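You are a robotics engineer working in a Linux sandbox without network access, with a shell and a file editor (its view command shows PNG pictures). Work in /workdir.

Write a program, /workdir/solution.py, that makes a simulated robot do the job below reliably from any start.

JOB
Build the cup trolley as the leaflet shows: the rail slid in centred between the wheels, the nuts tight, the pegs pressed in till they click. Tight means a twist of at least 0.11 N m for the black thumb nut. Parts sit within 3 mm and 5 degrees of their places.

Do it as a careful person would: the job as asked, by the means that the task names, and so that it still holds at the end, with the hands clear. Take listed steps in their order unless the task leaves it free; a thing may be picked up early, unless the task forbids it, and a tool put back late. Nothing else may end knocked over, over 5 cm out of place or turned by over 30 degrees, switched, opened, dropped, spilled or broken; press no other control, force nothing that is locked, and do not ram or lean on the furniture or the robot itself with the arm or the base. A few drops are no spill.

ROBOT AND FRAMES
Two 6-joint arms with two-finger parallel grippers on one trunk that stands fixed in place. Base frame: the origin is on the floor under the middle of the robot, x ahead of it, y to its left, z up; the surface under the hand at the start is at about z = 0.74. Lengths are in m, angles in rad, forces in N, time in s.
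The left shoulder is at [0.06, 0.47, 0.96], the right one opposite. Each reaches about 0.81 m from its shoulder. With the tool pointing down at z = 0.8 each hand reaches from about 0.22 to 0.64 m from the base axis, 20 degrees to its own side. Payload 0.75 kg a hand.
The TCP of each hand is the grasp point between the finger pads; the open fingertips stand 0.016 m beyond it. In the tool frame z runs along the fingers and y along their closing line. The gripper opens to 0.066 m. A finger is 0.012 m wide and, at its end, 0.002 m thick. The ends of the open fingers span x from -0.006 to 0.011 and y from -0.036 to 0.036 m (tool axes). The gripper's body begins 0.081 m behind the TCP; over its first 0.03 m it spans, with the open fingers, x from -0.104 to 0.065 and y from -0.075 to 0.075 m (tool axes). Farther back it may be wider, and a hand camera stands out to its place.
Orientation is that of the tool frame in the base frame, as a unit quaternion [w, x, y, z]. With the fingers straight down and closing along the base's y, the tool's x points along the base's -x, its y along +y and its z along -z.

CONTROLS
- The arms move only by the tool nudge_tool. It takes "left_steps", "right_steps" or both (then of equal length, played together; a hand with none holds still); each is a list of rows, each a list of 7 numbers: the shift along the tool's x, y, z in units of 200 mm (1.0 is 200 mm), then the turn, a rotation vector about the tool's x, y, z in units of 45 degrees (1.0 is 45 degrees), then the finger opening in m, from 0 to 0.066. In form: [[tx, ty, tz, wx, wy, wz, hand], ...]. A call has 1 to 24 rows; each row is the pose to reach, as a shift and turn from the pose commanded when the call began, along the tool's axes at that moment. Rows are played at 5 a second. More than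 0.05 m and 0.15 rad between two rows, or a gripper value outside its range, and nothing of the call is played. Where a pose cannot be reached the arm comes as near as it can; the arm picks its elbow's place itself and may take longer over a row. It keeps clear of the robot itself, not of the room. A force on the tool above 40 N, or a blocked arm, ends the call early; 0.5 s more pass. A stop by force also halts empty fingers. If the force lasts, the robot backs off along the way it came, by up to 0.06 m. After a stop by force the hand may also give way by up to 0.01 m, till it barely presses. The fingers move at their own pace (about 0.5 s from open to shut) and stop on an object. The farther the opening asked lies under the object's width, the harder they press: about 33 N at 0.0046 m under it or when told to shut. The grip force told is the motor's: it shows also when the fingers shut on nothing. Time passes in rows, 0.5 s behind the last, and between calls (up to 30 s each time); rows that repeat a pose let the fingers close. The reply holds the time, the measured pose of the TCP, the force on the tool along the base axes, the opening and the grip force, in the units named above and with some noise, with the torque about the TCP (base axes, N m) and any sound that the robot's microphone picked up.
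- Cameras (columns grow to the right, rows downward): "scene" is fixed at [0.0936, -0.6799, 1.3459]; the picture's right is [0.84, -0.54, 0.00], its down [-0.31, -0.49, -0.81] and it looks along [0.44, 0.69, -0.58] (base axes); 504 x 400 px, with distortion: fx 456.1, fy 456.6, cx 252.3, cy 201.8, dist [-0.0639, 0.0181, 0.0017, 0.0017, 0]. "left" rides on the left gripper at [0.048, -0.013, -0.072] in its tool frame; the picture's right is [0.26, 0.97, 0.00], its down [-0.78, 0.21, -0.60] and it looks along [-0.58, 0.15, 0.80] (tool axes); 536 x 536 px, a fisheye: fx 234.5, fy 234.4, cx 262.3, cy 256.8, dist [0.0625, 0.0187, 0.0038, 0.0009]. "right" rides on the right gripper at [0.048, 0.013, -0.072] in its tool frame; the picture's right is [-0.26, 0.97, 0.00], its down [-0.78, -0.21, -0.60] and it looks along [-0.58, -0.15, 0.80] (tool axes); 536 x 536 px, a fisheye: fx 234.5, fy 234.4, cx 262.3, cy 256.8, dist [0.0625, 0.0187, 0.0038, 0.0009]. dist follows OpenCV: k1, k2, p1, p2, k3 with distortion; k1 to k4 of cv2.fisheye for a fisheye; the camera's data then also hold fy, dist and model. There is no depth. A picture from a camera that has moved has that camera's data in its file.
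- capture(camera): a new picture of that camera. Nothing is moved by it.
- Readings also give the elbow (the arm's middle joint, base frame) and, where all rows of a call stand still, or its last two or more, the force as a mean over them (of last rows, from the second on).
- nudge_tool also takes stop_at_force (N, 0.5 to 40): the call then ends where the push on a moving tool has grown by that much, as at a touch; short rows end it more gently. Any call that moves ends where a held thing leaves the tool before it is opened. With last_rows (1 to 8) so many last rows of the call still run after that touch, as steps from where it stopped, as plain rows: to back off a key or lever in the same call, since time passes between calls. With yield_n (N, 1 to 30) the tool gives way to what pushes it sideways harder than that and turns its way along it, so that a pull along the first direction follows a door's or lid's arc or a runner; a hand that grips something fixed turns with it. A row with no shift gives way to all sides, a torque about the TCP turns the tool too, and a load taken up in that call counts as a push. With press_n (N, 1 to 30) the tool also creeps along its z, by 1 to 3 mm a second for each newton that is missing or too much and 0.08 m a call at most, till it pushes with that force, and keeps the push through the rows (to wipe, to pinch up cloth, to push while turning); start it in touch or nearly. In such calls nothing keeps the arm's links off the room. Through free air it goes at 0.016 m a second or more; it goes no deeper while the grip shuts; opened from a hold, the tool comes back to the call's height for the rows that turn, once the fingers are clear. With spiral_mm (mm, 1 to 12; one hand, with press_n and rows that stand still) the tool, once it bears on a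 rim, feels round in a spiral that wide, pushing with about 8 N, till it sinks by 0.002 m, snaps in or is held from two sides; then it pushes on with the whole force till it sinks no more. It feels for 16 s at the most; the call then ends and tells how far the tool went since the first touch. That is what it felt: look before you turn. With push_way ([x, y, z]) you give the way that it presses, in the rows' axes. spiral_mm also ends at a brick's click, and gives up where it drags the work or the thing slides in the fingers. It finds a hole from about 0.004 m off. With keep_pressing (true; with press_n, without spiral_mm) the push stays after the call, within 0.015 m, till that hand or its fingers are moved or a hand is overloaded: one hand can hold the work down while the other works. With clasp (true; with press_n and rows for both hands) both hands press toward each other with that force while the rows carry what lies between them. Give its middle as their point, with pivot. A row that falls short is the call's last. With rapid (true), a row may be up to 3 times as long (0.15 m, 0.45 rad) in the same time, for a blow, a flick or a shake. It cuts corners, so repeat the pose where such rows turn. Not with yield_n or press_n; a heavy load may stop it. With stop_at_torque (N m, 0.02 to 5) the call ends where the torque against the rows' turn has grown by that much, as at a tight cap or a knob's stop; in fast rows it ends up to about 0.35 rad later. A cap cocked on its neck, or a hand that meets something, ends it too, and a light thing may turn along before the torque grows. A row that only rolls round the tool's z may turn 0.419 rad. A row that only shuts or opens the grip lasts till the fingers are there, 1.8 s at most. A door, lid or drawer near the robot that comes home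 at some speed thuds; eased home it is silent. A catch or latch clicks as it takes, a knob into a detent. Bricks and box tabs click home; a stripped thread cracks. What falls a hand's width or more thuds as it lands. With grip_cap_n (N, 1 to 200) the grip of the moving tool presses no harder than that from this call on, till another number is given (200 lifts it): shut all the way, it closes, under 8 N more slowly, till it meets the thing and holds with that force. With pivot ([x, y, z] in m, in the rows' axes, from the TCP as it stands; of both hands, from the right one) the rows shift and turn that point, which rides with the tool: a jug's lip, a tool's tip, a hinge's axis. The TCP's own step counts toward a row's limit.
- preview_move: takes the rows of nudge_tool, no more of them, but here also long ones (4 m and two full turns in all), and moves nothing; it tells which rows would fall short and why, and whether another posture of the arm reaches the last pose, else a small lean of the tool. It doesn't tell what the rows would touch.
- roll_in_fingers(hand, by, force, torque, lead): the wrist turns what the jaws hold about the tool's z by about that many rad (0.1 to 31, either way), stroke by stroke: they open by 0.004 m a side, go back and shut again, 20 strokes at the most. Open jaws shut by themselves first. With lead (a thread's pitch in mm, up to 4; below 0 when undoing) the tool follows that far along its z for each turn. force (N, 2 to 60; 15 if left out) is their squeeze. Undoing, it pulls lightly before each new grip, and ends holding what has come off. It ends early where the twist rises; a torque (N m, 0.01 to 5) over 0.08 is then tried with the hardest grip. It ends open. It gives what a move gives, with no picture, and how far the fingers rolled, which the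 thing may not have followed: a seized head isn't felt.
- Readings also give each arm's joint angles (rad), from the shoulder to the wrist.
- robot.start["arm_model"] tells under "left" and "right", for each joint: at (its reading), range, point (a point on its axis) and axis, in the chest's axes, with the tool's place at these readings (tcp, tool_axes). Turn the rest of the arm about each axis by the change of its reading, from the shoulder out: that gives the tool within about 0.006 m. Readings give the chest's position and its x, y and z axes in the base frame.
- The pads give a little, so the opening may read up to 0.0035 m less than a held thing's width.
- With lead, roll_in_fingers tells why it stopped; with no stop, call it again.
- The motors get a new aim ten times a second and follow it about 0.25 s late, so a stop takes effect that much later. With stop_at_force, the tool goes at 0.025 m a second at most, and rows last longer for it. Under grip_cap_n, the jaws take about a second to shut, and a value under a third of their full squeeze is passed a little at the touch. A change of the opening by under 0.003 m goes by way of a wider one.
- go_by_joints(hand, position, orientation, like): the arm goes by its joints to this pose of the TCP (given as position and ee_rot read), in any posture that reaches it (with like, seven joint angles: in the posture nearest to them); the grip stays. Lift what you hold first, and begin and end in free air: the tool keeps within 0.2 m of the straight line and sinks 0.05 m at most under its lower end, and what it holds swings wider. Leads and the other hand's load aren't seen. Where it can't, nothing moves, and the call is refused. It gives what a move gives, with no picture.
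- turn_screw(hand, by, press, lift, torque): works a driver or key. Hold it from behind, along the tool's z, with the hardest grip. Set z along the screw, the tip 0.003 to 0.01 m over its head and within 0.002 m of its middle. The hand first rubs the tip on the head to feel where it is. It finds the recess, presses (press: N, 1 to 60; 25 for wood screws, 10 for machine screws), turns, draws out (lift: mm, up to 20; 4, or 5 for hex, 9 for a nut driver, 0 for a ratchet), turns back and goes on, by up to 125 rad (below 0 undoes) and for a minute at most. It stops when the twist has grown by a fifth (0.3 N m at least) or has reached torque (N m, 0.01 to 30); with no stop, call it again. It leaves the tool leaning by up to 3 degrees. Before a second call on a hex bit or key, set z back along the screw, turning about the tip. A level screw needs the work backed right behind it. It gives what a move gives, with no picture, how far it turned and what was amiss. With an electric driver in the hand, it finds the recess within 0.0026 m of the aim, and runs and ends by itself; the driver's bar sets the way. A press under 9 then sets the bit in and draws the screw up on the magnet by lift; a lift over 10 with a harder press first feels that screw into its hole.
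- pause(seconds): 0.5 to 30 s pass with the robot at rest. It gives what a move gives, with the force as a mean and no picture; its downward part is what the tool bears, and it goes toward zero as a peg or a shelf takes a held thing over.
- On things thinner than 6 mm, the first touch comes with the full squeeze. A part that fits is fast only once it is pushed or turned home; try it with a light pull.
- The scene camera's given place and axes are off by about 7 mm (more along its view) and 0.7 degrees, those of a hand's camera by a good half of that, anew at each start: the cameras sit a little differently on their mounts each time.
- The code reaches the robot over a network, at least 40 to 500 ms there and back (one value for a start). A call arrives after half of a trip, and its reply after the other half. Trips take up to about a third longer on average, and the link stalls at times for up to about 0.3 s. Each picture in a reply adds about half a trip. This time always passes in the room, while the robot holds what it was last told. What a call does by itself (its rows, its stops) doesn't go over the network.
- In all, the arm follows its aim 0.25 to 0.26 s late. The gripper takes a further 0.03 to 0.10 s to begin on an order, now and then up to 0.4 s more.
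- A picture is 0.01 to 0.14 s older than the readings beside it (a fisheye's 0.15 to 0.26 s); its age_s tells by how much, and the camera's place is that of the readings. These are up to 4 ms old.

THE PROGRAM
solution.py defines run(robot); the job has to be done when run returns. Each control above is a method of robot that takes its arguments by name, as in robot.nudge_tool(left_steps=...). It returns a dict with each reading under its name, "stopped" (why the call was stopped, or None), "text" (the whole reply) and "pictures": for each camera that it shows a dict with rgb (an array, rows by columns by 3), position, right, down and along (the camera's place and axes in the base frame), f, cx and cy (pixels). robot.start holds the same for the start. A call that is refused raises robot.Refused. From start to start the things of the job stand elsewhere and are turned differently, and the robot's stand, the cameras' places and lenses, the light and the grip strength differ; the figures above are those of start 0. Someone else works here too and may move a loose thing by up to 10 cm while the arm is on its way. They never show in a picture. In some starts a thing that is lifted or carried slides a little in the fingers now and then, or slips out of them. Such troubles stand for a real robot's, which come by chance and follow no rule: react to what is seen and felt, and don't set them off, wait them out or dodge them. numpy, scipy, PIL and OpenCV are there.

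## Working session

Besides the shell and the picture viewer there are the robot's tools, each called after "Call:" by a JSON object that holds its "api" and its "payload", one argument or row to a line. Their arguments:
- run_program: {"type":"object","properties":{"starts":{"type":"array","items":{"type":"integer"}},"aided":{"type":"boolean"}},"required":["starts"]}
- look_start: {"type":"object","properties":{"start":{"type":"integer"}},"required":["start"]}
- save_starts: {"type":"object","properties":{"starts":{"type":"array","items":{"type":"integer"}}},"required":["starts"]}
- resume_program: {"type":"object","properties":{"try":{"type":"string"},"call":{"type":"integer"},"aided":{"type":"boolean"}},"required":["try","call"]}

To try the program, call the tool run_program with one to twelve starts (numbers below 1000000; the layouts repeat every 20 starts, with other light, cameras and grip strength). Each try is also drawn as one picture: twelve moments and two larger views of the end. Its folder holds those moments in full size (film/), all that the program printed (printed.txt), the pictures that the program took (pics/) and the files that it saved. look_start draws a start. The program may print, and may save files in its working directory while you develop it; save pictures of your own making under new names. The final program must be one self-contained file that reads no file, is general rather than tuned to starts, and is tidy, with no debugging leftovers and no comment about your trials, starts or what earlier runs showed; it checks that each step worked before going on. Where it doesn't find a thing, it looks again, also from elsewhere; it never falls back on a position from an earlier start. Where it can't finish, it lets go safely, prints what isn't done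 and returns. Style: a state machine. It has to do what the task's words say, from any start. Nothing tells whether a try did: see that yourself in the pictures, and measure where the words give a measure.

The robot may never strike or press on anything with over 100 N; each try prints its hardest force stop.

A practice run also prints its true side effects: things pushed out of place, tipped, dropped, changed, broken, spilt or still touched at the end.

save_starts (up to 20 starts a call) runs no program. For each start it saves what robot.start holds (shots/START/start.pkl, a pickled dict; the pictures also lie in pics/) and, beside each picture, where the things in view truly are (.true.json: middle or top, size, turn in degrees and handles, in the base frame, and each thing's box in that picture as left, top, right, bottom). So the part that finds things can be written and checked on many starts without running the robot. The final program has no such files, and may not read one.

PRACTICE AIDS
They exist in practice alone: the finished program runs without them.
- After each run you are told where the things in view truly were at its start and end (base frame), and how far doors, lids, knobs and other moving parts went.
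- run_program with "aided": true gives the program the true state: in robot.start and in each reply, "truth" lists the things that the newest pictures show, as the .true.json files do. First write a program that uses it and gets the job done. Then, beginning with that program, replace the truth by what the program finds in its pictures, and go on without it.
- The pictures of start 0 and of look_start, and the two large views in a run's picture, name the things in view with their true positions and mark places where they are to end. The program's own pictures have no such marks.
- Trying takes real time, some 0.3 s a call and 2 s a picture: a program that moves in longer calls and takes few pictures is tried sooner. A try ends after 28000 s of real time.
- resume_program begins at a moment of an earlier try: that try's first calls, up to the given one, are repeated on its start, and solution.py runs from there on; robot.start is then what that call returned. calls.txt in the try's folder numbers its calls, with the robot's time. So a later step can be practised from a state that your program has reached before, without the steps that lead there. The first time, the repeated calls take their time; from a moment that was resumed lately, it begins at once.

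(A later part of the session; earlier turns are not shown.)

```bash
cd /workdir; cat src/survey.py src/motion.py
```

```text
from world import *


# ---------------------------------------------------------------- the first look round

SURE, LIKELY = 0.8, 0.62


def pair_up(world, marks, search, gate):
    """Gives each mark the part that it shows, after the common shift that explains most marks."""
    places = [mark.pose()[:2, 3] for mark in marks]
    offers = [(k, part, part.xy - places[k]) for k, mark in enumerate(marks) for part in world.of_kind(mark.kind)
              if norm(part.xy - places[k]) < search + 3 * gate]
    best, chosen = -1, {}
    for anchor, _, shift in [o for o in offers if norm(o[2]) < search] + [(None, None, np.zeros(2))]:
        pairs, worth = {}, -(norm(shift) / max(search, MM)) ** 2 / 2
        for k, part, d in sorted(offers, key=lambda o: norm(o[2] - shift)):
            slack = gate * (2.5 if LOOKS[part.kind][2] else 1)
            slack += 0 if anchor is None else 0.08 * norm(places[k] - places[anchor])
            if norm(d - shift) < slack and k not in pairs and part not in pairs.values():
                pairs[k] = part
                worth += marks[k].score ** 3 * (1 - (norm(d - shift) / slack) ** 2 / 2)
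        if worth > best:
            best, chosen = worth, pairs
    for k, mark in enumerate(marks):
        mark.part = chosen.get(k)


def map_marks(world, views, search):
    """Puts on the map whatever the views' colours show, one view after the other."""
    def fit(reaches):
        world.solve(views, [mark for view in views for mark in view.marks if mark.part], reaches)

    def adopt(view):
        for mark in view.marks:
            if mark.part is None and mark.score > SURE:
                mark.part = world.add(Part(mark.kind, mark.pose()), 3 * LOOSE)

    for view in views:
        for mark in view.marks:
            mark.part = None
    for view in views:
        pair_up(world, [mark for mark in view.marks if mark.score > SURE - 0.1], search, 0.009)
        fit((20, 10, 5))
        pair_up(world, view.marks, 0, 0.009)
        adopt(view)
        fit((5, 3))
    for _ in range(2):
        for part in world.parts[::-1]:
            twins = [other for other in world.of_kind(part.kind) if other is not part]
            if any(norm(other.xy - part.xy) < 0.8 * MM * LOOKS[part.kind][0][1] for other in twins):
                world.remove(part)
        for view in views:
            pair_up(world, view.marks, 0, 0.009)
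        fit((4, 3, 2))


def tape_line(views):
    """The yellow tape that marks off the other kit, as y at x = 0.45 and its slope."""
    xy = bench_grid((0.25, 0.2), (0.68, 0.6))
    seen, tape = np.zeros((2,) + xy.shape[:2])
    for view in views:
        px = view.pixels(at_height(xy, 0))
        seen += view.shows(px)
        tape += view.shows(px) * classes(view.sample(view.colours, px))["tape"]
    tape = cv2.blur(tape / np.maximum(seen, 1), (5, 1))
    lines = []
    for slope in np.arange(-0.3, 0.31, 0.02):
        steps = np.round(slope * (xy[:, 0, 0] - 0.45) / CELL).astype(int)
        along = np.mean([np.roll(row, -step) for row, step in zip(tape, steps)], 0)
        lines.append((along.max(), xy[0, along.argmax(), 1], slope))
    strength, y, slope = max(lines)
    return (y, slope) if strength > 0.25 else (BENCH[1, 1], 0.0)


class Ground:
    """Where the table was seen bare, and how high what stands elsewhere may be."""

    def __init__(self, views):
        self.xy = bench_grid()
        votes = np.zeros(self.xy.shape[:2])
        for view in views:
            px = view.pixels(at_height(self.xy, 0))
            look = classes(view.sample(view.colours, px))
            near = norm(at_height(self.xy, 0) - view.pose[:3, 3]) < 0.55
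            votes = np.maximum(votes, view.shows(px) * near * np.maximum(look["table"], look["tape"]))
        self.bare = cv2.medianBlur((votes > 0.6).astype(np.uint8), 3)
        self.tape = tape_line(views)

    def cells(self, image, xy):
        at = np.clip(np.round((xy - BENCH[0]) / CELL).astype(int), 0, np.array(image.shape) - 1)
        return image[at[..., 0], at[..., 1]]

    def bare_round(self, part):
        """The share of bare table round a part."""
        P = at_height(bench_grid(part.xy - 0.13, part.xy + 0.13, 3 * MM), 0)
        return self.cells(self.bare, P[np.abs(part.distance(P) - 10 * MM) < 4 * MM][:, :2]).mean()

    def raise_walls(self, parts):
        """What is neither bare table nor a part, far back or beyond the tape, is taken to stand tall."""
        covered = np.min([part.distance(at_height(self.xy, 0)) for part in parts], 0) < 8 * MM
        self.table = cv2.morphologyEx(self.bare | covered, cv2.MORPH_CLOSE, np.ones((7, 7), np.uint8))
        self.inside = CELL * cv2.distanceTransform(np.uint8(self.table * (self.ours(self.xy) > 0)), cv2.DIST_L2, 5)
        before = self.table[np.abs(self.xy[:, 0, 0] - 0.42) < 0.14].mean(0) > 0.6
        back = (self.table == 0) & (self.xy[..., 0] > 0.56) & (self.ours(self.xy) > -0.1) & (before | (self.xy[..., 1] > 0))
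        run = np.zeros(back.shape, np.float32)
        for k in range(1, len(run)):
            run[k] = back[k] * (run[k - 1] + CELL)
        walls = np.maximum(np.minimum(2.5 * run, 0.22), 0.07 * (self.table == 0) * (self.ours(self.xy) < 0))
        self.walls = cv2.dilate(walls.astype(np.float32), np.ones((3, 11), np.uint8))

    def distance(self, P):
        """How far points lie over the leaflet and the other kit."""
        walls = self.cells(self.walls, P[..., :2])
        return np.where(walls > 0, P[..., 2] - TABLE - walls, np.inf)

    def ours(self, xy):
        """How far points lie on this side of the tape."""
        return self.tape[0] + self.tape[1] * (xy[..., 0] - 0.45) - xy[..., 1]


def worth(part, views, outlines, known):
    """How sure it is that a part is what it seems; one that was known before may go by its outline alone."""
    scores = sorted(mark.score for view in views for mark in view.marks if mark.part is part)[::-1] + [0, 0]
    support = sorted(outline.support() for outline in outlines if outline.part is part)[::-1] + [0, 0]
    by_colour = (0.7 * scores[0] + 0.3 * scores[1]) * (0.5 + 0.3 * support[0] + 0.2 * support[1])
    return max(by_colour, 0.75 * support[1] * (part in known))


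def sift(world, worths, wanted, trolley):
    """Keeps the surest parts of each kind, and none that lies within a larger one."""
    kept = []
    for kind in ("plate", "deck", "rail", "holder", "pad", "wheel", "nut", "spacer"):
        for part in sorted(world.of_kind(kind), key=worths.get, reverse=True):
            part.worth = worths[part]
            if part in trolley or (worths[part] > 0.5 and sum(other.kind == kind for other in kept) < wanted[kind]
                                   and all(other.distance(part.pose[:3, 3]) > 4 * MM for other in kept)):
                kept.append(part)
            else:
                world.remove(part)


def find_pegs(world, views, count):
    """Puts on the map the pegs that stand in the holder."""
    pegs = [Part("peg", holder.pose @ frame((x, 0, 0))) for holder in world.of_kind("holder") for x in PEG_ROW]
    support = {peg: sorted(Outline(view, peg, pegs).support() for view in views)[-2] for peg in pegs}
    for peg in sorted(pegs, key=support.get, reverse=True)[:count]:
        world.add(peg, (2 * MM, 2 * MM, 0.1))


def survey(world, views, wanted, trolley):
    """Finds the loose parts, the trolley if it is begun, and the arms' errors in views from above; gives the ground."""
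    for part in world.of_kind("peg"):
        world.remove(part)
    known = world.parts[:]
    for part in known:
        world.add(part, (5 * MM, 5 * MM, 5 * DEG))
    for view in views:
        view.marks = [mark for mark in view.marks if not any(part.covers(mark, view) for part in trolley)]
    map_marks(world, views, 0.01 if known else 0.07)
    ground = Ground(views)
    for part in world.parts[:]:
        if part not in known and (ground.ours(part.xy) < -15 * MM or ground.bare_round(part) < 0.6):
            world.remove(part)
    for reaches in ((5, 4, 3), (3, 2, 2), (2, 2)):
        outlines = [outline for view in views for outline in world.outlines(view)]
        marks = [mark for view in views for mark in view.marks if mark.part in world.parts]
        world.solve(views, outlines + marks, reaches)
        if reaches[0] == 3:
            sift(world, {part: worth(part, views, outlines, known) for part in world.parts}, wanted, trolley)
    world.commit()
    ground.raise_walls(world.parts)
    find_pegs(world, views, wanted["peg"])
    return ground
from survey import *


# ---------------------------------------------------------------- moving the arms

GIVE = 1e-3 * np.array([3, 5.6, 2.3, 8, 4.5, 70])  # of each joint, in rad for a N m


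class Trouble(Exception):
    """A step that didn't work out, but may be tried again."""


def line(A, B, step=0.03, turn=0.12):
    """Poses on the straight way from A to B, without A."""
    d = gap(A, B)
    n = int(max(1, np.ceil(norm(d[:3]) / step), np.ceil(norm(d[3:]) / turn)))
    return [nudged(A, d * k / n) for k in range(1, n + 1)]


def twisted(poses, point, angle):
    """The same poses, turned to and fro about the upright through a point."""
    swings = angle * np.sin(np.linspace(0, np.pi * max(1, round(len(poses) / 4)), len(poses) + 1)[1:])
    return [frame(point) @ frame(R=rot_z(swing)) @ frame(-point) @ T for T, swing in zip(poses, swings)]


def wiggled(T, radius):
    """Poses that lead the fingertips, from the wrist, round a widening spiral about a pose and back to it."""
    sizes, back = np.r_[np.linspace(0.25, 1, 13), np.ones(6), 0.6, 0.3, 0] * radius / HAND, frame((0, 0, -HAND))
    return [T @ back @ frame(R=spin((size * np.cos(k), size * np.sin(k), 0))) @ inv(back) for k, size in enumerate(sizes)]


class Arm:
    """One arm: what it reads, what it was last told, and what it holds."""

    def __init__(self, hand, calibration, reply):
        self.hand, self.calibration = hand, calibration
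        self.read(reply)
        self.aim, self.exact, self.opening = self.q.copy(), False, OPEN
        self.learnt = np.zeros((2, 6))
        self.held, self.grip, self.grasp = None, None, None

    def read(self, reply):
        w, x, y, z = reply[self.hand + "_ee_rot"]
        self.q = inverse(self.hand, frame(reply[self.hand + "_position"], Rotation.from_quat([x, y, z, w]).as_matrix()))
        self.width = reply[self.hand + "_grip_width"]
        self.twist = -np.dot(reply[self.hand + "_moment"], forward(self.hand, self.q)[:3, 2])
        self.joints = list(reply[self.hand + "_joint angles"])

    @property
    def tool(self):
        return self.calibration.tool(self.q)

    def lags(self, q):
        """How far each joint reads from its command while it turns forward, and backward."""
        fore = FOREARM * np.sin(q[1] + q[2])
        out = norm(UPPER_ARM) * np.sin(q[1] + 0.2) + fore
        lags = np.array([[-2.5, 4, -2, -2.5, -3, -2], [2.5, 28 + 16 * ramp(out, 0.25, 0.58), 12, 2.5, 3, 2]])
        lags[:, 1:3] += WEIGHTS.get(self.held and self.held.kind, 0) * np.array([[4, 3], [10, 7]]) * (out, fore)
        ahead, back = 1e-3 * lags + self.learnt
        return (ahead + back) / 2 + np.outer((-0.5, 0.5), np.maximum(back - ahead, 2e-3))

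    def commands(self, readings):
        """Joint commands that lead through these readings in spite of friction, and each joint's last way."""
        last, way, out = self.q.copy(), np.zeros(6), []
        for q in readings:
            moving = np.abs(q - last) > 7e-4
            way[moving], last[moving] = np.sign(q - last)[moving], q[moving]
            ahead, back = self.lags(q)
            out.append(last - (ahead + back) / 2 - way * (ahead - back) / 2)
        return out, way

    def learn(self, q, way):
        """Corrects the lags by how far the joints came to rest from a reading that was meant."""
        miss = np.clip(self.q - q, -0.012, 0.012)
        self.learnt += 0.5 * miss * np.array([way > 0, way < 0])

    def rows(self, commands):
        """The rows of nudge_tool for joint commands."""
        back = inv(forward(self.hand, self.aim))
        steps = [back @ forward(self.hand, command) for command in commands]
        return [[float(v) for v in np.r_[T[:3, 3] / 0.2, turn_of(T[:3, :3]) / (45 * DEG), self.opening]] for T in steps]


class Body:
    """The robot: both arms and their cameras."""

    def __init__(self, robot, world):
        self.robot, self.world = robot, world
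        self.arms = {hand: Arm(hand, world.arms[hand], robot.start) for hand in SIDE}
        self.reply, self.sounds = None, []

    def call(self, control, **arguments):
        try:
            self.reply = getattr(self.robot, control)(**arguments)
        except self.robot.Refused as refusal:
            raise Trouble(f"a move was refused ({refusal})")
        self.sounds += [text for text in self.reply["text"].splitlines() if text.startswith("heard")]
        for arm in self.arms.values():
            arm.read(self.reply)
        return self.reply

    def lose_track(self, arm):
        """After a call that moved the command by itself, that is taken to lie where the arm rests."""
        arm.aim, arm.exact = arm.q - arm.lags(arm.q).mean(0), False

    def retrack(self, arm):
        """Sets the command to a known pose near the present one; needs free air."""
        if not arm.exact:
            aim = arm.q - arm.lags(arm.q).mean(0)
            T = forward(arm.hand, aim)
            x, y, z, w = Rotation.from_matrix(T[:3, :3]).as_quat().tolist()
            self.call("go_by_joints", hand=arm.hand, position=T[:3, 3].tolist(), orientation=[w, x, y, z], like=arm.joints)
            arm.aim, arm.exact = aim, True

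    def send(self, arm, commands, **options):
        """Plays joint commands; steps that are too long for a row are split."""
        fine, ahead = [arm.aim], list(np.clip(commands, *LIMITS))
        while ahead:
            d = gap(forward(arm.hand, fine[-1]), forward(arm.hand, ahead[0]))
            if norm(d[:3]) > 0.047 or norm(d[3:]) > 0.142 or np.abs(ahead[0] - fine[-1]).max() > 0.3:
                ahead.insert(0, (fine[-1] + ahead[0]) / 2)
            else:
                fine.append(ahead.pop(0))
        for k in range(1, len(fine), 24):
            batch = fine[k:k + 24]
            self.call("nudge_tool", **{arm.hand + "_steps": arm.rows(batch)}, **options)
            arm.aim = batch[-1]
            if self.reply["stopped"]:
                self.lose_track(arm)
                return False
        return True

    def press(self, arm, poses, forces):
        """Leads the tool through true poses while it pushes straight down with a force, or one for each."""
        readings = [arm.calibration.reading(T) for T in poses]
        per_newton = -GIVE * jacobian(arm.hand, readings[-1])[2]
        commands = list(arm.commands(readings)[0] + np.outer(forces, per_newton))
        return self.send(arm, commands + commands[-1:])

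    def follow(self, arm, poses, rest=2, free=True, **options):
        """Leads the tool through true poses, and leaves the joints without strain so that they don't creep."""
        readings = [arm.calibration.reading(T) for T in poses]
        commands, way = arm.commands(readings)
        last = readings[-1]
        done = self.send(arm, commands + commands[-1:] * rest + [last - arm.lags(last).mean(0)] * (rest > 0), **options)
        if done and free and np.abs(arm.q - last).max() > 0.04:
            print("   lost track", (arm.q - last) / MM)  # dev
            self.lose_track(arm)
        elif done and free and rest:
            arm.learn(last, way)
        return done

    def go(self, arm, T, step=0.03, **options):
        return self.follow(arm, line(arm.tool, T, step), **options)

    def reach(self, arm, T, within=0.5 * MM, tries=4):
        """Corrects the tool's place till the readings agree with a pose."""
        for _ in range(tries):
            miss = gap(arm.tool, T)
            if norm(miss[:2]) < within and abs(miss[2]) < 3 * within and norm(miss[3:]) < 0.8 * DEG:
                break
            self.go(arm, T)

    def roll(self, arm, angle, step=0.4, rest=2, **options):
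        """Turns the last joint alone to an angle."""
        turns = np.linspace(0, angle - arm.aim[5], int(abs(angle - arm.aim[5]) / step) + 2)[1:]
        rows = [[0, 0, 0, 0, 0, float(turn / (45 * DEG)), arm.opening] for turn in turns]
        self.call("nudge_tool", **{arm.hand + "_steps": rows + rows[-1:] * rest}, **options)
        arm.aim = np.r_[arm.aim[:5], angle]
        if self.reply["stopped"]:
            self.lose_track(arm)

    def grip(self, arm, opening, rows=1, **options):
        arm.opening = float(np.clip(opening, 0, OPEN))
        return self.send(arm, [arm.aim] * rows, **options)

    def snap(self, arm):
        """A picture from the hand's camera, placed by the arm's calibration."""
        view = View(self.robot.capture(camera=arm.hand)["pictures"][arm.hand])
        view.hand, view.slip, view.opening = arm.hand, np.zeros(6), arm.width
        arm.q = view.q = inverse(arm.hand, view.pose @ inv(nominal_mount(arm.hand)))
        view.mask_hand(arm.calibration.mount, arm.width)
        self.world.locate(view)
        return view
```

```bash
cd /workdir; cat src/plan.py src/hands.py
```

```text
from motion import *


# ---------------------------------------------------------------- where the hand may stand

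REACH = 0.592
TILTS = np.array([0, 10, 18, 25, 31, 37, 43]) * DEG
HEADINGS = np.arange(24) * 15 * DEG
GRIPS = {  # in mm: width, room on each side, height of the pinch, its depth in the fingers, lowest place of the tips
    "plate": (57.9, 4, 47, 7, 40), "axle": (9.7, 9, 25, 10, 14),
    "spacer": (16.6, 7, 5, 3.5, 1.5), "wheel": (36, 6, 8, 5, 1.5),
    "rail": (20, 7, 11, 8, 2), "deck": (39.4, 8, 18, 6, 11.5), "nut": (20, 7, 8.5, 5.5, 2),
    "pad": (55.6, 5.2, 10, 7, 2.5), "peg": (12, 4, 32, 8, 20)}


def opening_for(kind):
    return min(OPEN, (GRIPS[kind][0] + 2 * GRIPS[kind][1]) * MM)


def grasp_pose(kind, p, heading, tilt):
    """The tool's pose for pinching a part above the point p of its base."""
    _, _, height, depth, lowest = GRIPS[kind]
    height = max(height, lowest + 6 * np.sin(tilt) + depth * np.cos(tilt))
    across = 0 if kind == "nut" and tilt == 0 else 3.5
    return pointing(p + height * MM * UP, heading, tilt) @ frame(-MM * np.array([across, 0, 16 - depth]))


def hand_points(opening):
    """Points on the underside of the hand, in the tool's frame."""
    cuts = np.array([(16, -5, 11, 0, 3), (0, -7, 13, 0, 10), (-20, -14, 17, 2, 19), (-40, -21, 25, 4, 25), (-60, -26, 28, 6, 25)])
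    cuts = np.r_[cuts, (cuts[1:] + cuts[:-1]) / 2]
    finger = MM * np.array([(x, y, z) for z, x0, x1, y0, y1 in cuts for x in (x0, (x0 + x1) / 2, x1) for y in (y0, y1)])
    body = [(x, y, -81) for x in np.linspace(-104, 65, 15) for y in np.linspace(-75, 75, 13)]
    body += [(x, y, z) for x in (-104, 70) for y in np.linspace(-75, 75, 5) for z in (-115, -160)]
    body += [(x, y, -66) for x in (40, 52, 64) for y in (-24, -8, 8, 24)]
    return np.vstack(both_fingers(finger, opening) + [MM * np.array(body)])


def underside(part):
    """Points on the underside of a part, in its own frame."""
    P = np.c_[bench_grid((-0.12, -0.056), (0.121, 0.057), 8 * MM).reshape(-1, 2), np.zeros(31 * 15)]
    return P[part.shape.distance(P) < 4 * MM]


def clearances(P, things):
    """For each of several sets of points, how near it comes to each thing."""
    low, high = P.reshape(-1, 3).min(0)[:2], P.reshape(-1, 3).max(0)[:2]
    near = [thing for thing in things if not isinstance(thing, Part)
            or norm(thing.xy - np.clip(thing.xy, low, high)) < thing.radius + 0.02]
    return np.array([thing.distance(P).min(-1) for thing in near])


def strain(hand, T):
    """How awkward a pose is for an arm; infinite if it is out of reach."""
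    q, stretch = inverse(hand, T), norm(wrist(hand, T))
    if not 0.2 < stretch < REACH or q[1] > 66 * DEG or not 12 * DEG < q[4] < 105 * DEG or abs(q[5]) > 140 * DEG:
        return np.inf
    return 2 * ramp(stretch, 0.56, REACH) ** 2 + 0.25 * q[5] ** 2 + 0.5 * q[3] ** 2


def stance_costs(hand, kind, p, things, tilts=TILTS, headings=HEADINGS, opening=None):
    """The cost of pinching a part at p, for each tilt and heading of the tool."""
    points = hand_points(opening_for(kind) if opening is None else opening)
    poses = [grasp_pose(kind, p, heading, tilt) for tilt in tilts for heading in headings]
    costs = np.array([max(strain(hand, T), strain(hand, raised(T, 0.07))) for T in poses])
    costs += np.repeat(2.5 * (np.asarray(tilts) / (30 * DEG)) ** 2, len(headings))
    able = np.flatnonzero(np.isfinite(costs))
    if len(able):
        room = clearances(np.array([apply(poses[k], points) for k in able]), things)
        costs[able] += np.sum(4 * ramp(room, 12 * MM, 0) ** 2 + 30 * ramp(room, 1 * MM, -4 * MM), 0)
    return costs.reshape(len(tilts), len(headings))


Move = namedtuple("Move", "cost hand grip spot tilt heading goal", defaults=[None] * 6)
ROUND = ("spacer", "wheel", "nut", "pad", "peg")


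def holds(part):
    """The grips, spots and headings for pinching a part; the plate across the two studs at one end, or by one axle."""
    yaw = yaw_of(part.pose)
    if part.kind == "plate":
        return [("plate", spot * (1, 0, 0), yaw + np.array([0, np.pi])) for spot in STUDS[::2]] + [
            ("axle", spot, HEADINGS) for spot in STUDS]
    if part.kind == "rail":
        return [("rail", np.array([-RAIL_GRIP, 0, 0]), np.array([yaw]))]
    return [(part.kind, np.zeros(3), HEADINGS)]


def best_move(part, goal, things, tilts=TILTS):
    """The easiest way for one hand to pick a part up and take it to a pose."""
    best, others = Move(np.inf), [thing for thing in things if thing is not part]
    for hand in SIDE:
        for grip, spot, headings in holds(part):
            start = stance_costs(hand, grip, apply(part.pose, spot), others, tilts, headings) + 25 * (grip == "axle")
            for end in [goal, goal @ frame(R=rot_z(np.pi))][:1 + (part.kind == "deck")]:
                if start.min() >= best.cost:
                    break
                turn = yaw_of(end) - yaw_of(part.pose)
                finish = stance_costs(hand, grip, apply(end, spot), others, tilts, headings + turn)
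                costs = start + (finish.min(1, keepdims=True) if part.kind in ROUND else finish)
                i, j = np.unravel_index(costs.argmin(), costs.shape)
                if part.kind in ROUND:
                    end = end @ frame(R=rot_z(headings[finish[i].argmin()] - headings[j]))
                if costs[i, j] < best.cost:
                    best = Move(costs[i, j], hand, grip, spot, tilts[i], headings[j], end)
    return best


def free_places(part, things, ground, reserved):
    """Poses on the table where a part would have room, away from reserved points."""
    xy = bench_grid((0.26, -0.36), (0.6, 0.33), 0.02).reshape(-1, 2)
    yaw = yaw_of(part.pose)
    P = at_height(xy, 0)[:, None] + underside(part)[::1 if part.kind in ROUND else 3] @ rot_z(yaw).T
    room = np.min([thing.distance(P).min(1) for thing in things if thing is not part], 0)
    room = np.minimum(room, ground.cells(ground.inside, P[..., :2]).min(1) - 0.01)
    if len(reserved):
        room = np.minimum(room, cKDTree(reserved[:, :2]).query(P[..., :2])[0].min(1) + 0.01)
    return [(on_table(*p, yaw), 4 * ramp(d, 0.04, 0.02)) for p, d in zip(xy, room) if d > 0.02]


def best_stop(part, goal, things, ground, reserved, tilts=TILTS):
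    """A move to a free place from which the part is easy to take on to its goal, and the cost of both moves."""
    hands = [hand for hand in SIDE if np.isfinite(stance_costs(hand, part.kind, goal[:3, 3], [ground], tilts).min())]
    offers = []
    for place, cost in free_places(part, things, ground, reserved):
        far = min((norm(place[:2, 3] - shoulder(hand)[:2]) for hand in hands), default=1)
        offers.append((cost + 8 * ramp(far, 0.52, 0.62) + 6 * norm(place[:2, 3] - part.xy), cost, place))
    best, tried, others = (np.inf, Move(np.inf)), [], [thing for thing in things if thing is not part]
    for _, cost, place in sorted(offers, key=lambda offer: offer[0]):
        if len(tried) < (5 if best[1].hand else 25) and all(norm(place[:2, 3] - xy) > 0.035 for xy in tried):
            tried.append(place[:2, 3])
            first = best_move(part, place, things)
            if first.cost + cost < best[0]:
                cost += first.cost + best_move(Part(part.kind, place), goal, others, tilts).cost
                best = (cost, first) if cost < best[0] else best
    return best


def way_over(A, B, hand, points, things, margin, step):
    """Poses from A to B: straight up, across as low as is safe, and straight down."""
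    start, end = inverse(hand, A), inverse(hand, B)
    n = 2 + int(max(norm(B[:3, 3] - A[:3, 3]) / step, np.abs(end - start).max() / (3.5 * step)))
    across = [frame(p, forward(hand, q)[:3, :3]) for p, q in zip(np.linspace(A[:3, 3], B[:3, 3], n), np.linspace(start, end, n))]
    for height in np.arange(min(A[2, 3], B[2, 3]), TABLE + 0.3, 0.01):
        level = [raised(T, max(0, height - T[2, 3])) for T in across]
        P = np.array([apply(T, points) for T in level])
        P = np.vstack([P, (P[1:] + P[:-1]) / 2])
        if min(clearances(P, things).min(), P[..., 2].min() - TABLE) > margin:
            break
    return line(A, level[0], step) + level[1:] + line(level[-1], B, step)


# ---------------------------------------------------------------- where the trolley is built

CHEST = 0.185
RAIL_GRIP, RAIL_START = 42 * MM, -0.197


def zone(pose, x0, x1, half):
    """Points on the table that fill a strip along a pose's x."""
    xy = bench_grid((x0, -half), (x1 + MM, half + MM), half / round(half / 0.008)).reshape(-1, 2)
    return apply(pose, np.c_[xy, np.zeros(len(xy))])


def stand(station, margin):
    """The table under the finished trolley."""
    return np.vstack([zone(station, -0.076 - margin, 0.076 + margin, 0.05 + margin),
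                      zone(station, -0.11 - margin, 0.11 + margin, 0.01 + margin)])


def lane(station, margin):
    """The table under the rail as it comes in."""
    return zone(station, RAIL_START - 0.11 - margin, -0.08, 0.02 + margin)


def slide_way(start, station):
    """The plate's poses as it slides to the station, turning as little as may be."""
    turn = wrapped(yaw_of(station) - yaw_of(start), np.pi)
    return line(start, on_table(*station[:2, 3], yaw_of(start) + turn), 0.012, 0.1)


def track(start, station, margin):
    """The table over which the plate slides."""
    under = zone(frame(), -0.075 - margin, 0.075 + margin, 0.042 + margin)
    return np.vstack([apply(T, under) for T in slide_way(start, station)])


def in_the_way(plate, station, parts, margin):
    """The parts that lie on the plate's way or where the trolley is to stand, or would be left where the rail comes in."""
    taken, feed = np.vstack([stand(station, margin), track(plate.pose, station, 0.7 * margin)]), lane(station, margin)

    def lies_on(part, P):
        P = P[norm(P[:, :2] - part.xy) < part.radius]
        return len(P) and part.distance(P).min() < 0

    return [part for part in parts if part.kind not in ("plate", "peg")
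            and (lies_on(part, taken) or part.kind not in ("spacer", "wheel", "rail") and lies_on(part, feed))]


def lean_costs(hand, P, margin, most):
    """What it costs to tilt the tool so far that it reaches points."""
    far = norm(P[:, :2] - shoulder(hand)[:2]) + margin
    lean = np.arcsin(ramp(far, 0.582, 0.782))
    return np.where(lean <= most, 0.6 * ramp(far, 0.555, 0.582) + 2 * (lean / (30 * DEG)) ** 2, np.inf)


def station_strain(station, margin):
    """How hard the work is at a station: wheels and rail come from the right, nuts go on upright, pegs come from the left."""
    studs, around = apply(station, STUDS), apply(station, np.r_[PEG_HOLES, -PEG_HOLES])
    wheels = np.minimum(lean_costs("right", studs, margin, 34 * DEG), 3.5 + lean_costs("left", studs, margin, 30 * DEG))
    nuts = np.minimum(lean_costs("left", studs, margin, 0), 4 + lean_costs("right", studs, margin, 0))
    cost = 2 * wheels.sum() + nuts.sum() + lean_costs("left", around, margin, 25 * DEG).sum()
    if not np.isfinite(cost) or lane(station, margin)[:, 0].min() < CHEST + 2 * margin:
        return np.inf
    return cost + min(feed_strain(station, tilt, margin) for tilt in TILTS[:4])


def feed_strain(station, tilt, margin):
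    """How hard it is for the right arm to bring the rail in with a tilt of the tool."""
    return 4 * (tilt / (30 * DEG)) ** 2 + max(
        strain("right", grasp_pose("rail", apply(station, (x, 0, 0.019)), yaw_of(station), tilt))
        for x in (RAIL_START - RAIL_GRIP, -0.08 + margin))


def choose_station(plate, world, ground):
    """The place for the plate that makes the work easiest."""
    bother = {"holder": np.inf, "deck": 25, "rail": 25, "pad": 3, "nut": 3, "spacer": 3, "wheel": 3}
    places = [on_table(x, y, yaw) for x in np.arange(0.30, 0.49, 0.01) for y in np.arange(-0.1, 0.19, 0.01)
              for yaw in np.arange(40, 151, 10) * DEG]
    best = (np.inf, None)
    for cost, place in sorted(((station_strain(place, 8 * MM), place) for place in places), key=lambda offer: offer[0]):
        inside = ground.cells(ground.inside, zone(place, -0.076, 0.076, 0.05)[:, :2]).min()
        cost += 6 * ramp(inside, 0.05, 0.015) ** 2
        if cost < best[0] and inside > 0.012:
            cost += sum(bother[part.kind] for part in in_the_way(plate, place, world.parts, 14 * MM))
            cost += sum(3 * ramp(peg.distance(stand(place, 0)).min(), 0.05, 0.015) for peg in world.of_kind("peg"))
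            best = min(best, (cost, place), key=lambda offer: offer[0])
    if best[1] is None:
        raise Trouble("there is no room to build the trolley")
    return best[1]
from plan import *


# ---------------------------------------------------------------- looking, picking and putting

LOOKOUTS = [(0.36, 0.34, 0.97, 0, 20), (0.52, 0.29, 0.97, 5, 0), (0.50, 0.10, 0.97, 15, 35), (0.36, 0.07, 0.96, 5, 0)]
ASIDES = [(0, 0, 0, 0, 0), (-0.03, 0.06, 0.02, 0, -35), (0.03, -0.05, -0.03, 10, 25)]


def lookout(hand, x, y, z, tilt=0, turn=0):
    p = (x, y * SIDE[hand], z)
    return pointing(p, bearing(hand, p) + turn * DEG * SIDE[hand], tilt * DEG)


class Hands:
    """What the robot can do with the parts on its table."""

    def __init__(self, robot):
        self.world = World()
        self.body = Body(robot, self.world)
        self.arms, self.ground = self.body.arms, None

    def things(self):
        return self.world.parts + ([self.ground] if self.ground else [])

    # -- moving about

    def travel(self, arm, T, opening=None):
        """Takes the hand over everything on the table to a pose."""
        points, margin, step = hand_points(max(arm.width, opening or 0)), 0.02, 0.035
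        if arm.held:
            points = np.vstack([points, apply(arm.grasp, underside(arm.held))])
            margin, step = (0.022, 0.03) if arm.held.kind in ROUND else (0.035, 0.02)
        way = way_over(arm.tool, T, arm.hand, points, self.things(), margin, step) if self.ground else line(arm.tool, T, 0.04)
        if opening is not None:
            arm.opening = opening
        if not self.body.follow(arm, way):
            raise Trouble("the arm was stopped on its way")

    def park(self, arm):
        T = lookout(arm.hand, 0.28, 0.42, 0.98)
        if norm(gap(arm.tool, T)[:3]) > 0.05:
            self.travel(arm, T)

    def use(self, hand):
        """Gives an arm the table to itself."""
        for arm in self.arms.values():
            if arm.hand != hand:
                self.park(arm)
        return self.arms[hand]

    # -- looking

    def look_round(self, aside):
        """Pictures of the whole table from both hands, with the marks of parts in them."""
        views = []
        for hand, order in (("right", 1), ("left", -1)):
            arm, seen = self.use(hand), []
            self.body.retrack(arm)
            for place in LOOKOUTS[::order]:
                self.travel(arm, lookout(hand, *np.add(place, aside)), OPEN)
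                seen.append(self.body.snap(arm))
            if not self.ground:
                arm.calibration.mount = fit_mount(seen, nominal_mount(hand))
            views += seen[::-order]
        for view in views:
            view.mask_hand(self.world.arms[view.hand].mount, OPEN)
            self.world.locate(view)
            view.colours, plan = colours(view)[0], Plan(view)
            view.marks = [Mark(view, kind, *found) for kind in LOOKS for found in plan.find(kind, LIKELY)]
        return views

    def look(self, arm, *loose, tipped=True):
        """Takes a picture and fits the map to it; loose parts may have shifted a little."""
        world, view = self.world, self.body.snap(arm)
        held = [arm.held] if arm.held else []
        for part in held:
            part.pose = view.tool @ arm.grasp
        for part in loose:
            world.add(part, (3 * MM, 3 * MM, 3 * DEG))
        world.solve([view], world.outlines(view, held), (9, 7, 5, 4, 3))
        for outline in world.outlines(view, held):
            if outline.part in loose and outline.support() < 0.6:
                outline.part.pose = outline.search(12 * MM, 14 * DEG * (outline.part.radius > 0.1))
                world.add(outline.part, (3 * MM, 3 * MM, 3 * DEG))
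                world.solve([view], world.outlines(view, held), (5, 4, 3))
        outlines = [outline for outline in world.outlines(view, held) if outline.support() > 0.35]
        world.solve([view], outlines, (3, 2, 2))
        world.commit()
        arm.calibration.slip = view.slip
        view.support = {outline.part: outline.support() for outline in outlines}
        if arm.held:
            self.see_held(arm, view, tipped)
        return view

    def see_held(self, arm, view, tipped):
        """Finds how the part lies in the fingers; a small one is taken to be upright unless it clearly isn't."""
        part, fits = arm.held, []
        pinch = view.tool @ frame((3.5 * MM, 0, (16 - GRIPS[part.kind][3]) * MM))
        steady, slipped = {"rail": ((0.02, 2, 0.7), (0.02, 10, 3)), "deck": ((1, 2, 2), (2, 10, 6)),
                           "peg": ((0.3, 3, 0.1), (2, 10, 0.1))}.get(
            part.kind, ((0.1, 0.1, 0.1), (2, 10, 0.1)))
        tries = [(x, (2, 0.5, 1), steady, (6, 5, 4, 3, 2, 2), 0.01 * abs(x)) for x in (0, -2, 2, -4, 4)]
        tries += [(x, (4, 0.5, 4), slipped, (16, 12, 9, 7, 5, 4, 3, 2, 2), 0.2) for x in (0, -4, 4)] * tipped
        for x, shift, turn, reaches, doubt in tries:
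            aside = np.r_[view.tool[:3, 0] * x * MM, 0, 0, 0]
            part.pose = nudged(view.tool @ arm.grasp, aside)
            support = fit_alone(view, part, [], nudged(pinch, aside), np.r_[np.array(shift) * MM, np.array(turn) * DEG], reaches)
            fits.append((support - doubt, support, part.pose))
            if support > 0.8:
                break
        _, view.held, part.pose = max(fits, key=lambda fit: fit[0])
        if view.held < 0.3 or not self.holds(arm, part.kind):
            raise Trouble(f"the {part.kind} isn't properly in the fingers")
        arm.grasp = inv(view.tool) @ part.pose

    # -- picking and putting

    @staticmethod
    def holds(arm, kind):
        return abs(arm.width - (GRIPS[kind][0] - 1) * MM) < 4 * MM

    def take_hold(self, part, move):
        """Closes the fingers on a part; gives the arm."""
        def grasp():
            return grasp_pose(move.grip, apply(part.pose, move.spot), move.heading + yaw_of(part.pose) - yaw, move.tilt)

        if move.hand is None:
            raise Trouble(f"no way to move the {part.kind}")
        arm, body, yaw = self.use(move.hand), self.body, yaw_of(part.pose)
        body.retrack(arm)
        self.travel(arm, raised(grasp(), 0.04), opening_for(move.grip))
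        view = self.look(arm, part)
        if view.support.get(part, 0) < 0.45:
            raise Trouble(f"the {part.kind} isn't where it was")
        body.follow(arm, line(arm.tool, raised(grasp(), 0.025)) + line(raised(grasp(), 0.025), grasp(), 0.007))
        body.reach(arm, grasp(), 1.2 * MM, 2)
        body.grip(arm, 0, 2)
        self.look(arm, part)
        self.world.remove(part)
        arm.held, arm.grip, arm.grasp = part, move.grip, inv(arm.tool) @ part.pose
        return arm

    def pick(self, part, move):
        arm = self.take_hold(part, move)
        self.body.go(arm, raised(arm.tool, 0.03 if part.kind in ROUND else 0.045), 0.008)
        return arm

    def let_go(self, arm, rise=0.04):
        """Opens the fingers and takes them straight up; gives the part."""
        part, arm.held = arm.held, None
        self.body.grip(arm, opening_for(arm.grip), 2)
        self.body.go(arm, raised(arm.tool, rise), 0.012)
        return part

    def put(self, arm, place):
        """Sets the held part down on the table."""
        self.travel(arm, raised(place, 0.04) @ inv(arm.grasp))
        self.body.go(arm, raised(place, -0.5 * MM) @ inv(arm.grasp), 0.006, free=False)
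        self.leave(arm)

    def leave(self, arm):
        """Lets go of a part that stands on the table, and looks where it is."""
        part, pose = arm.held, arm.tool @ arm.grasp
        part.pose = on_table(*pose[:2, 3], yaw_of(pose))
        self.world.add(self.let_go(arm))
        if self.look(arm, part).support.get(part, 0) < 0.45:
            raise Trouble(f"the {part.kind} isn't where it was put")

    def slide(self, plate, move):
        """Pulls the plate over the table, as it is too heavy to lift at arm's length."""
        arm = self.take_hold(plate, move)
        self.body.follow(arm, [T @ inv(arm.grasp) for T in slide_way(plate.pose, move.goal)], free=False)
        self.leave(arm)

    def shift(self, part, move):
        self.put(self.pick(part, move), move.goal)
```

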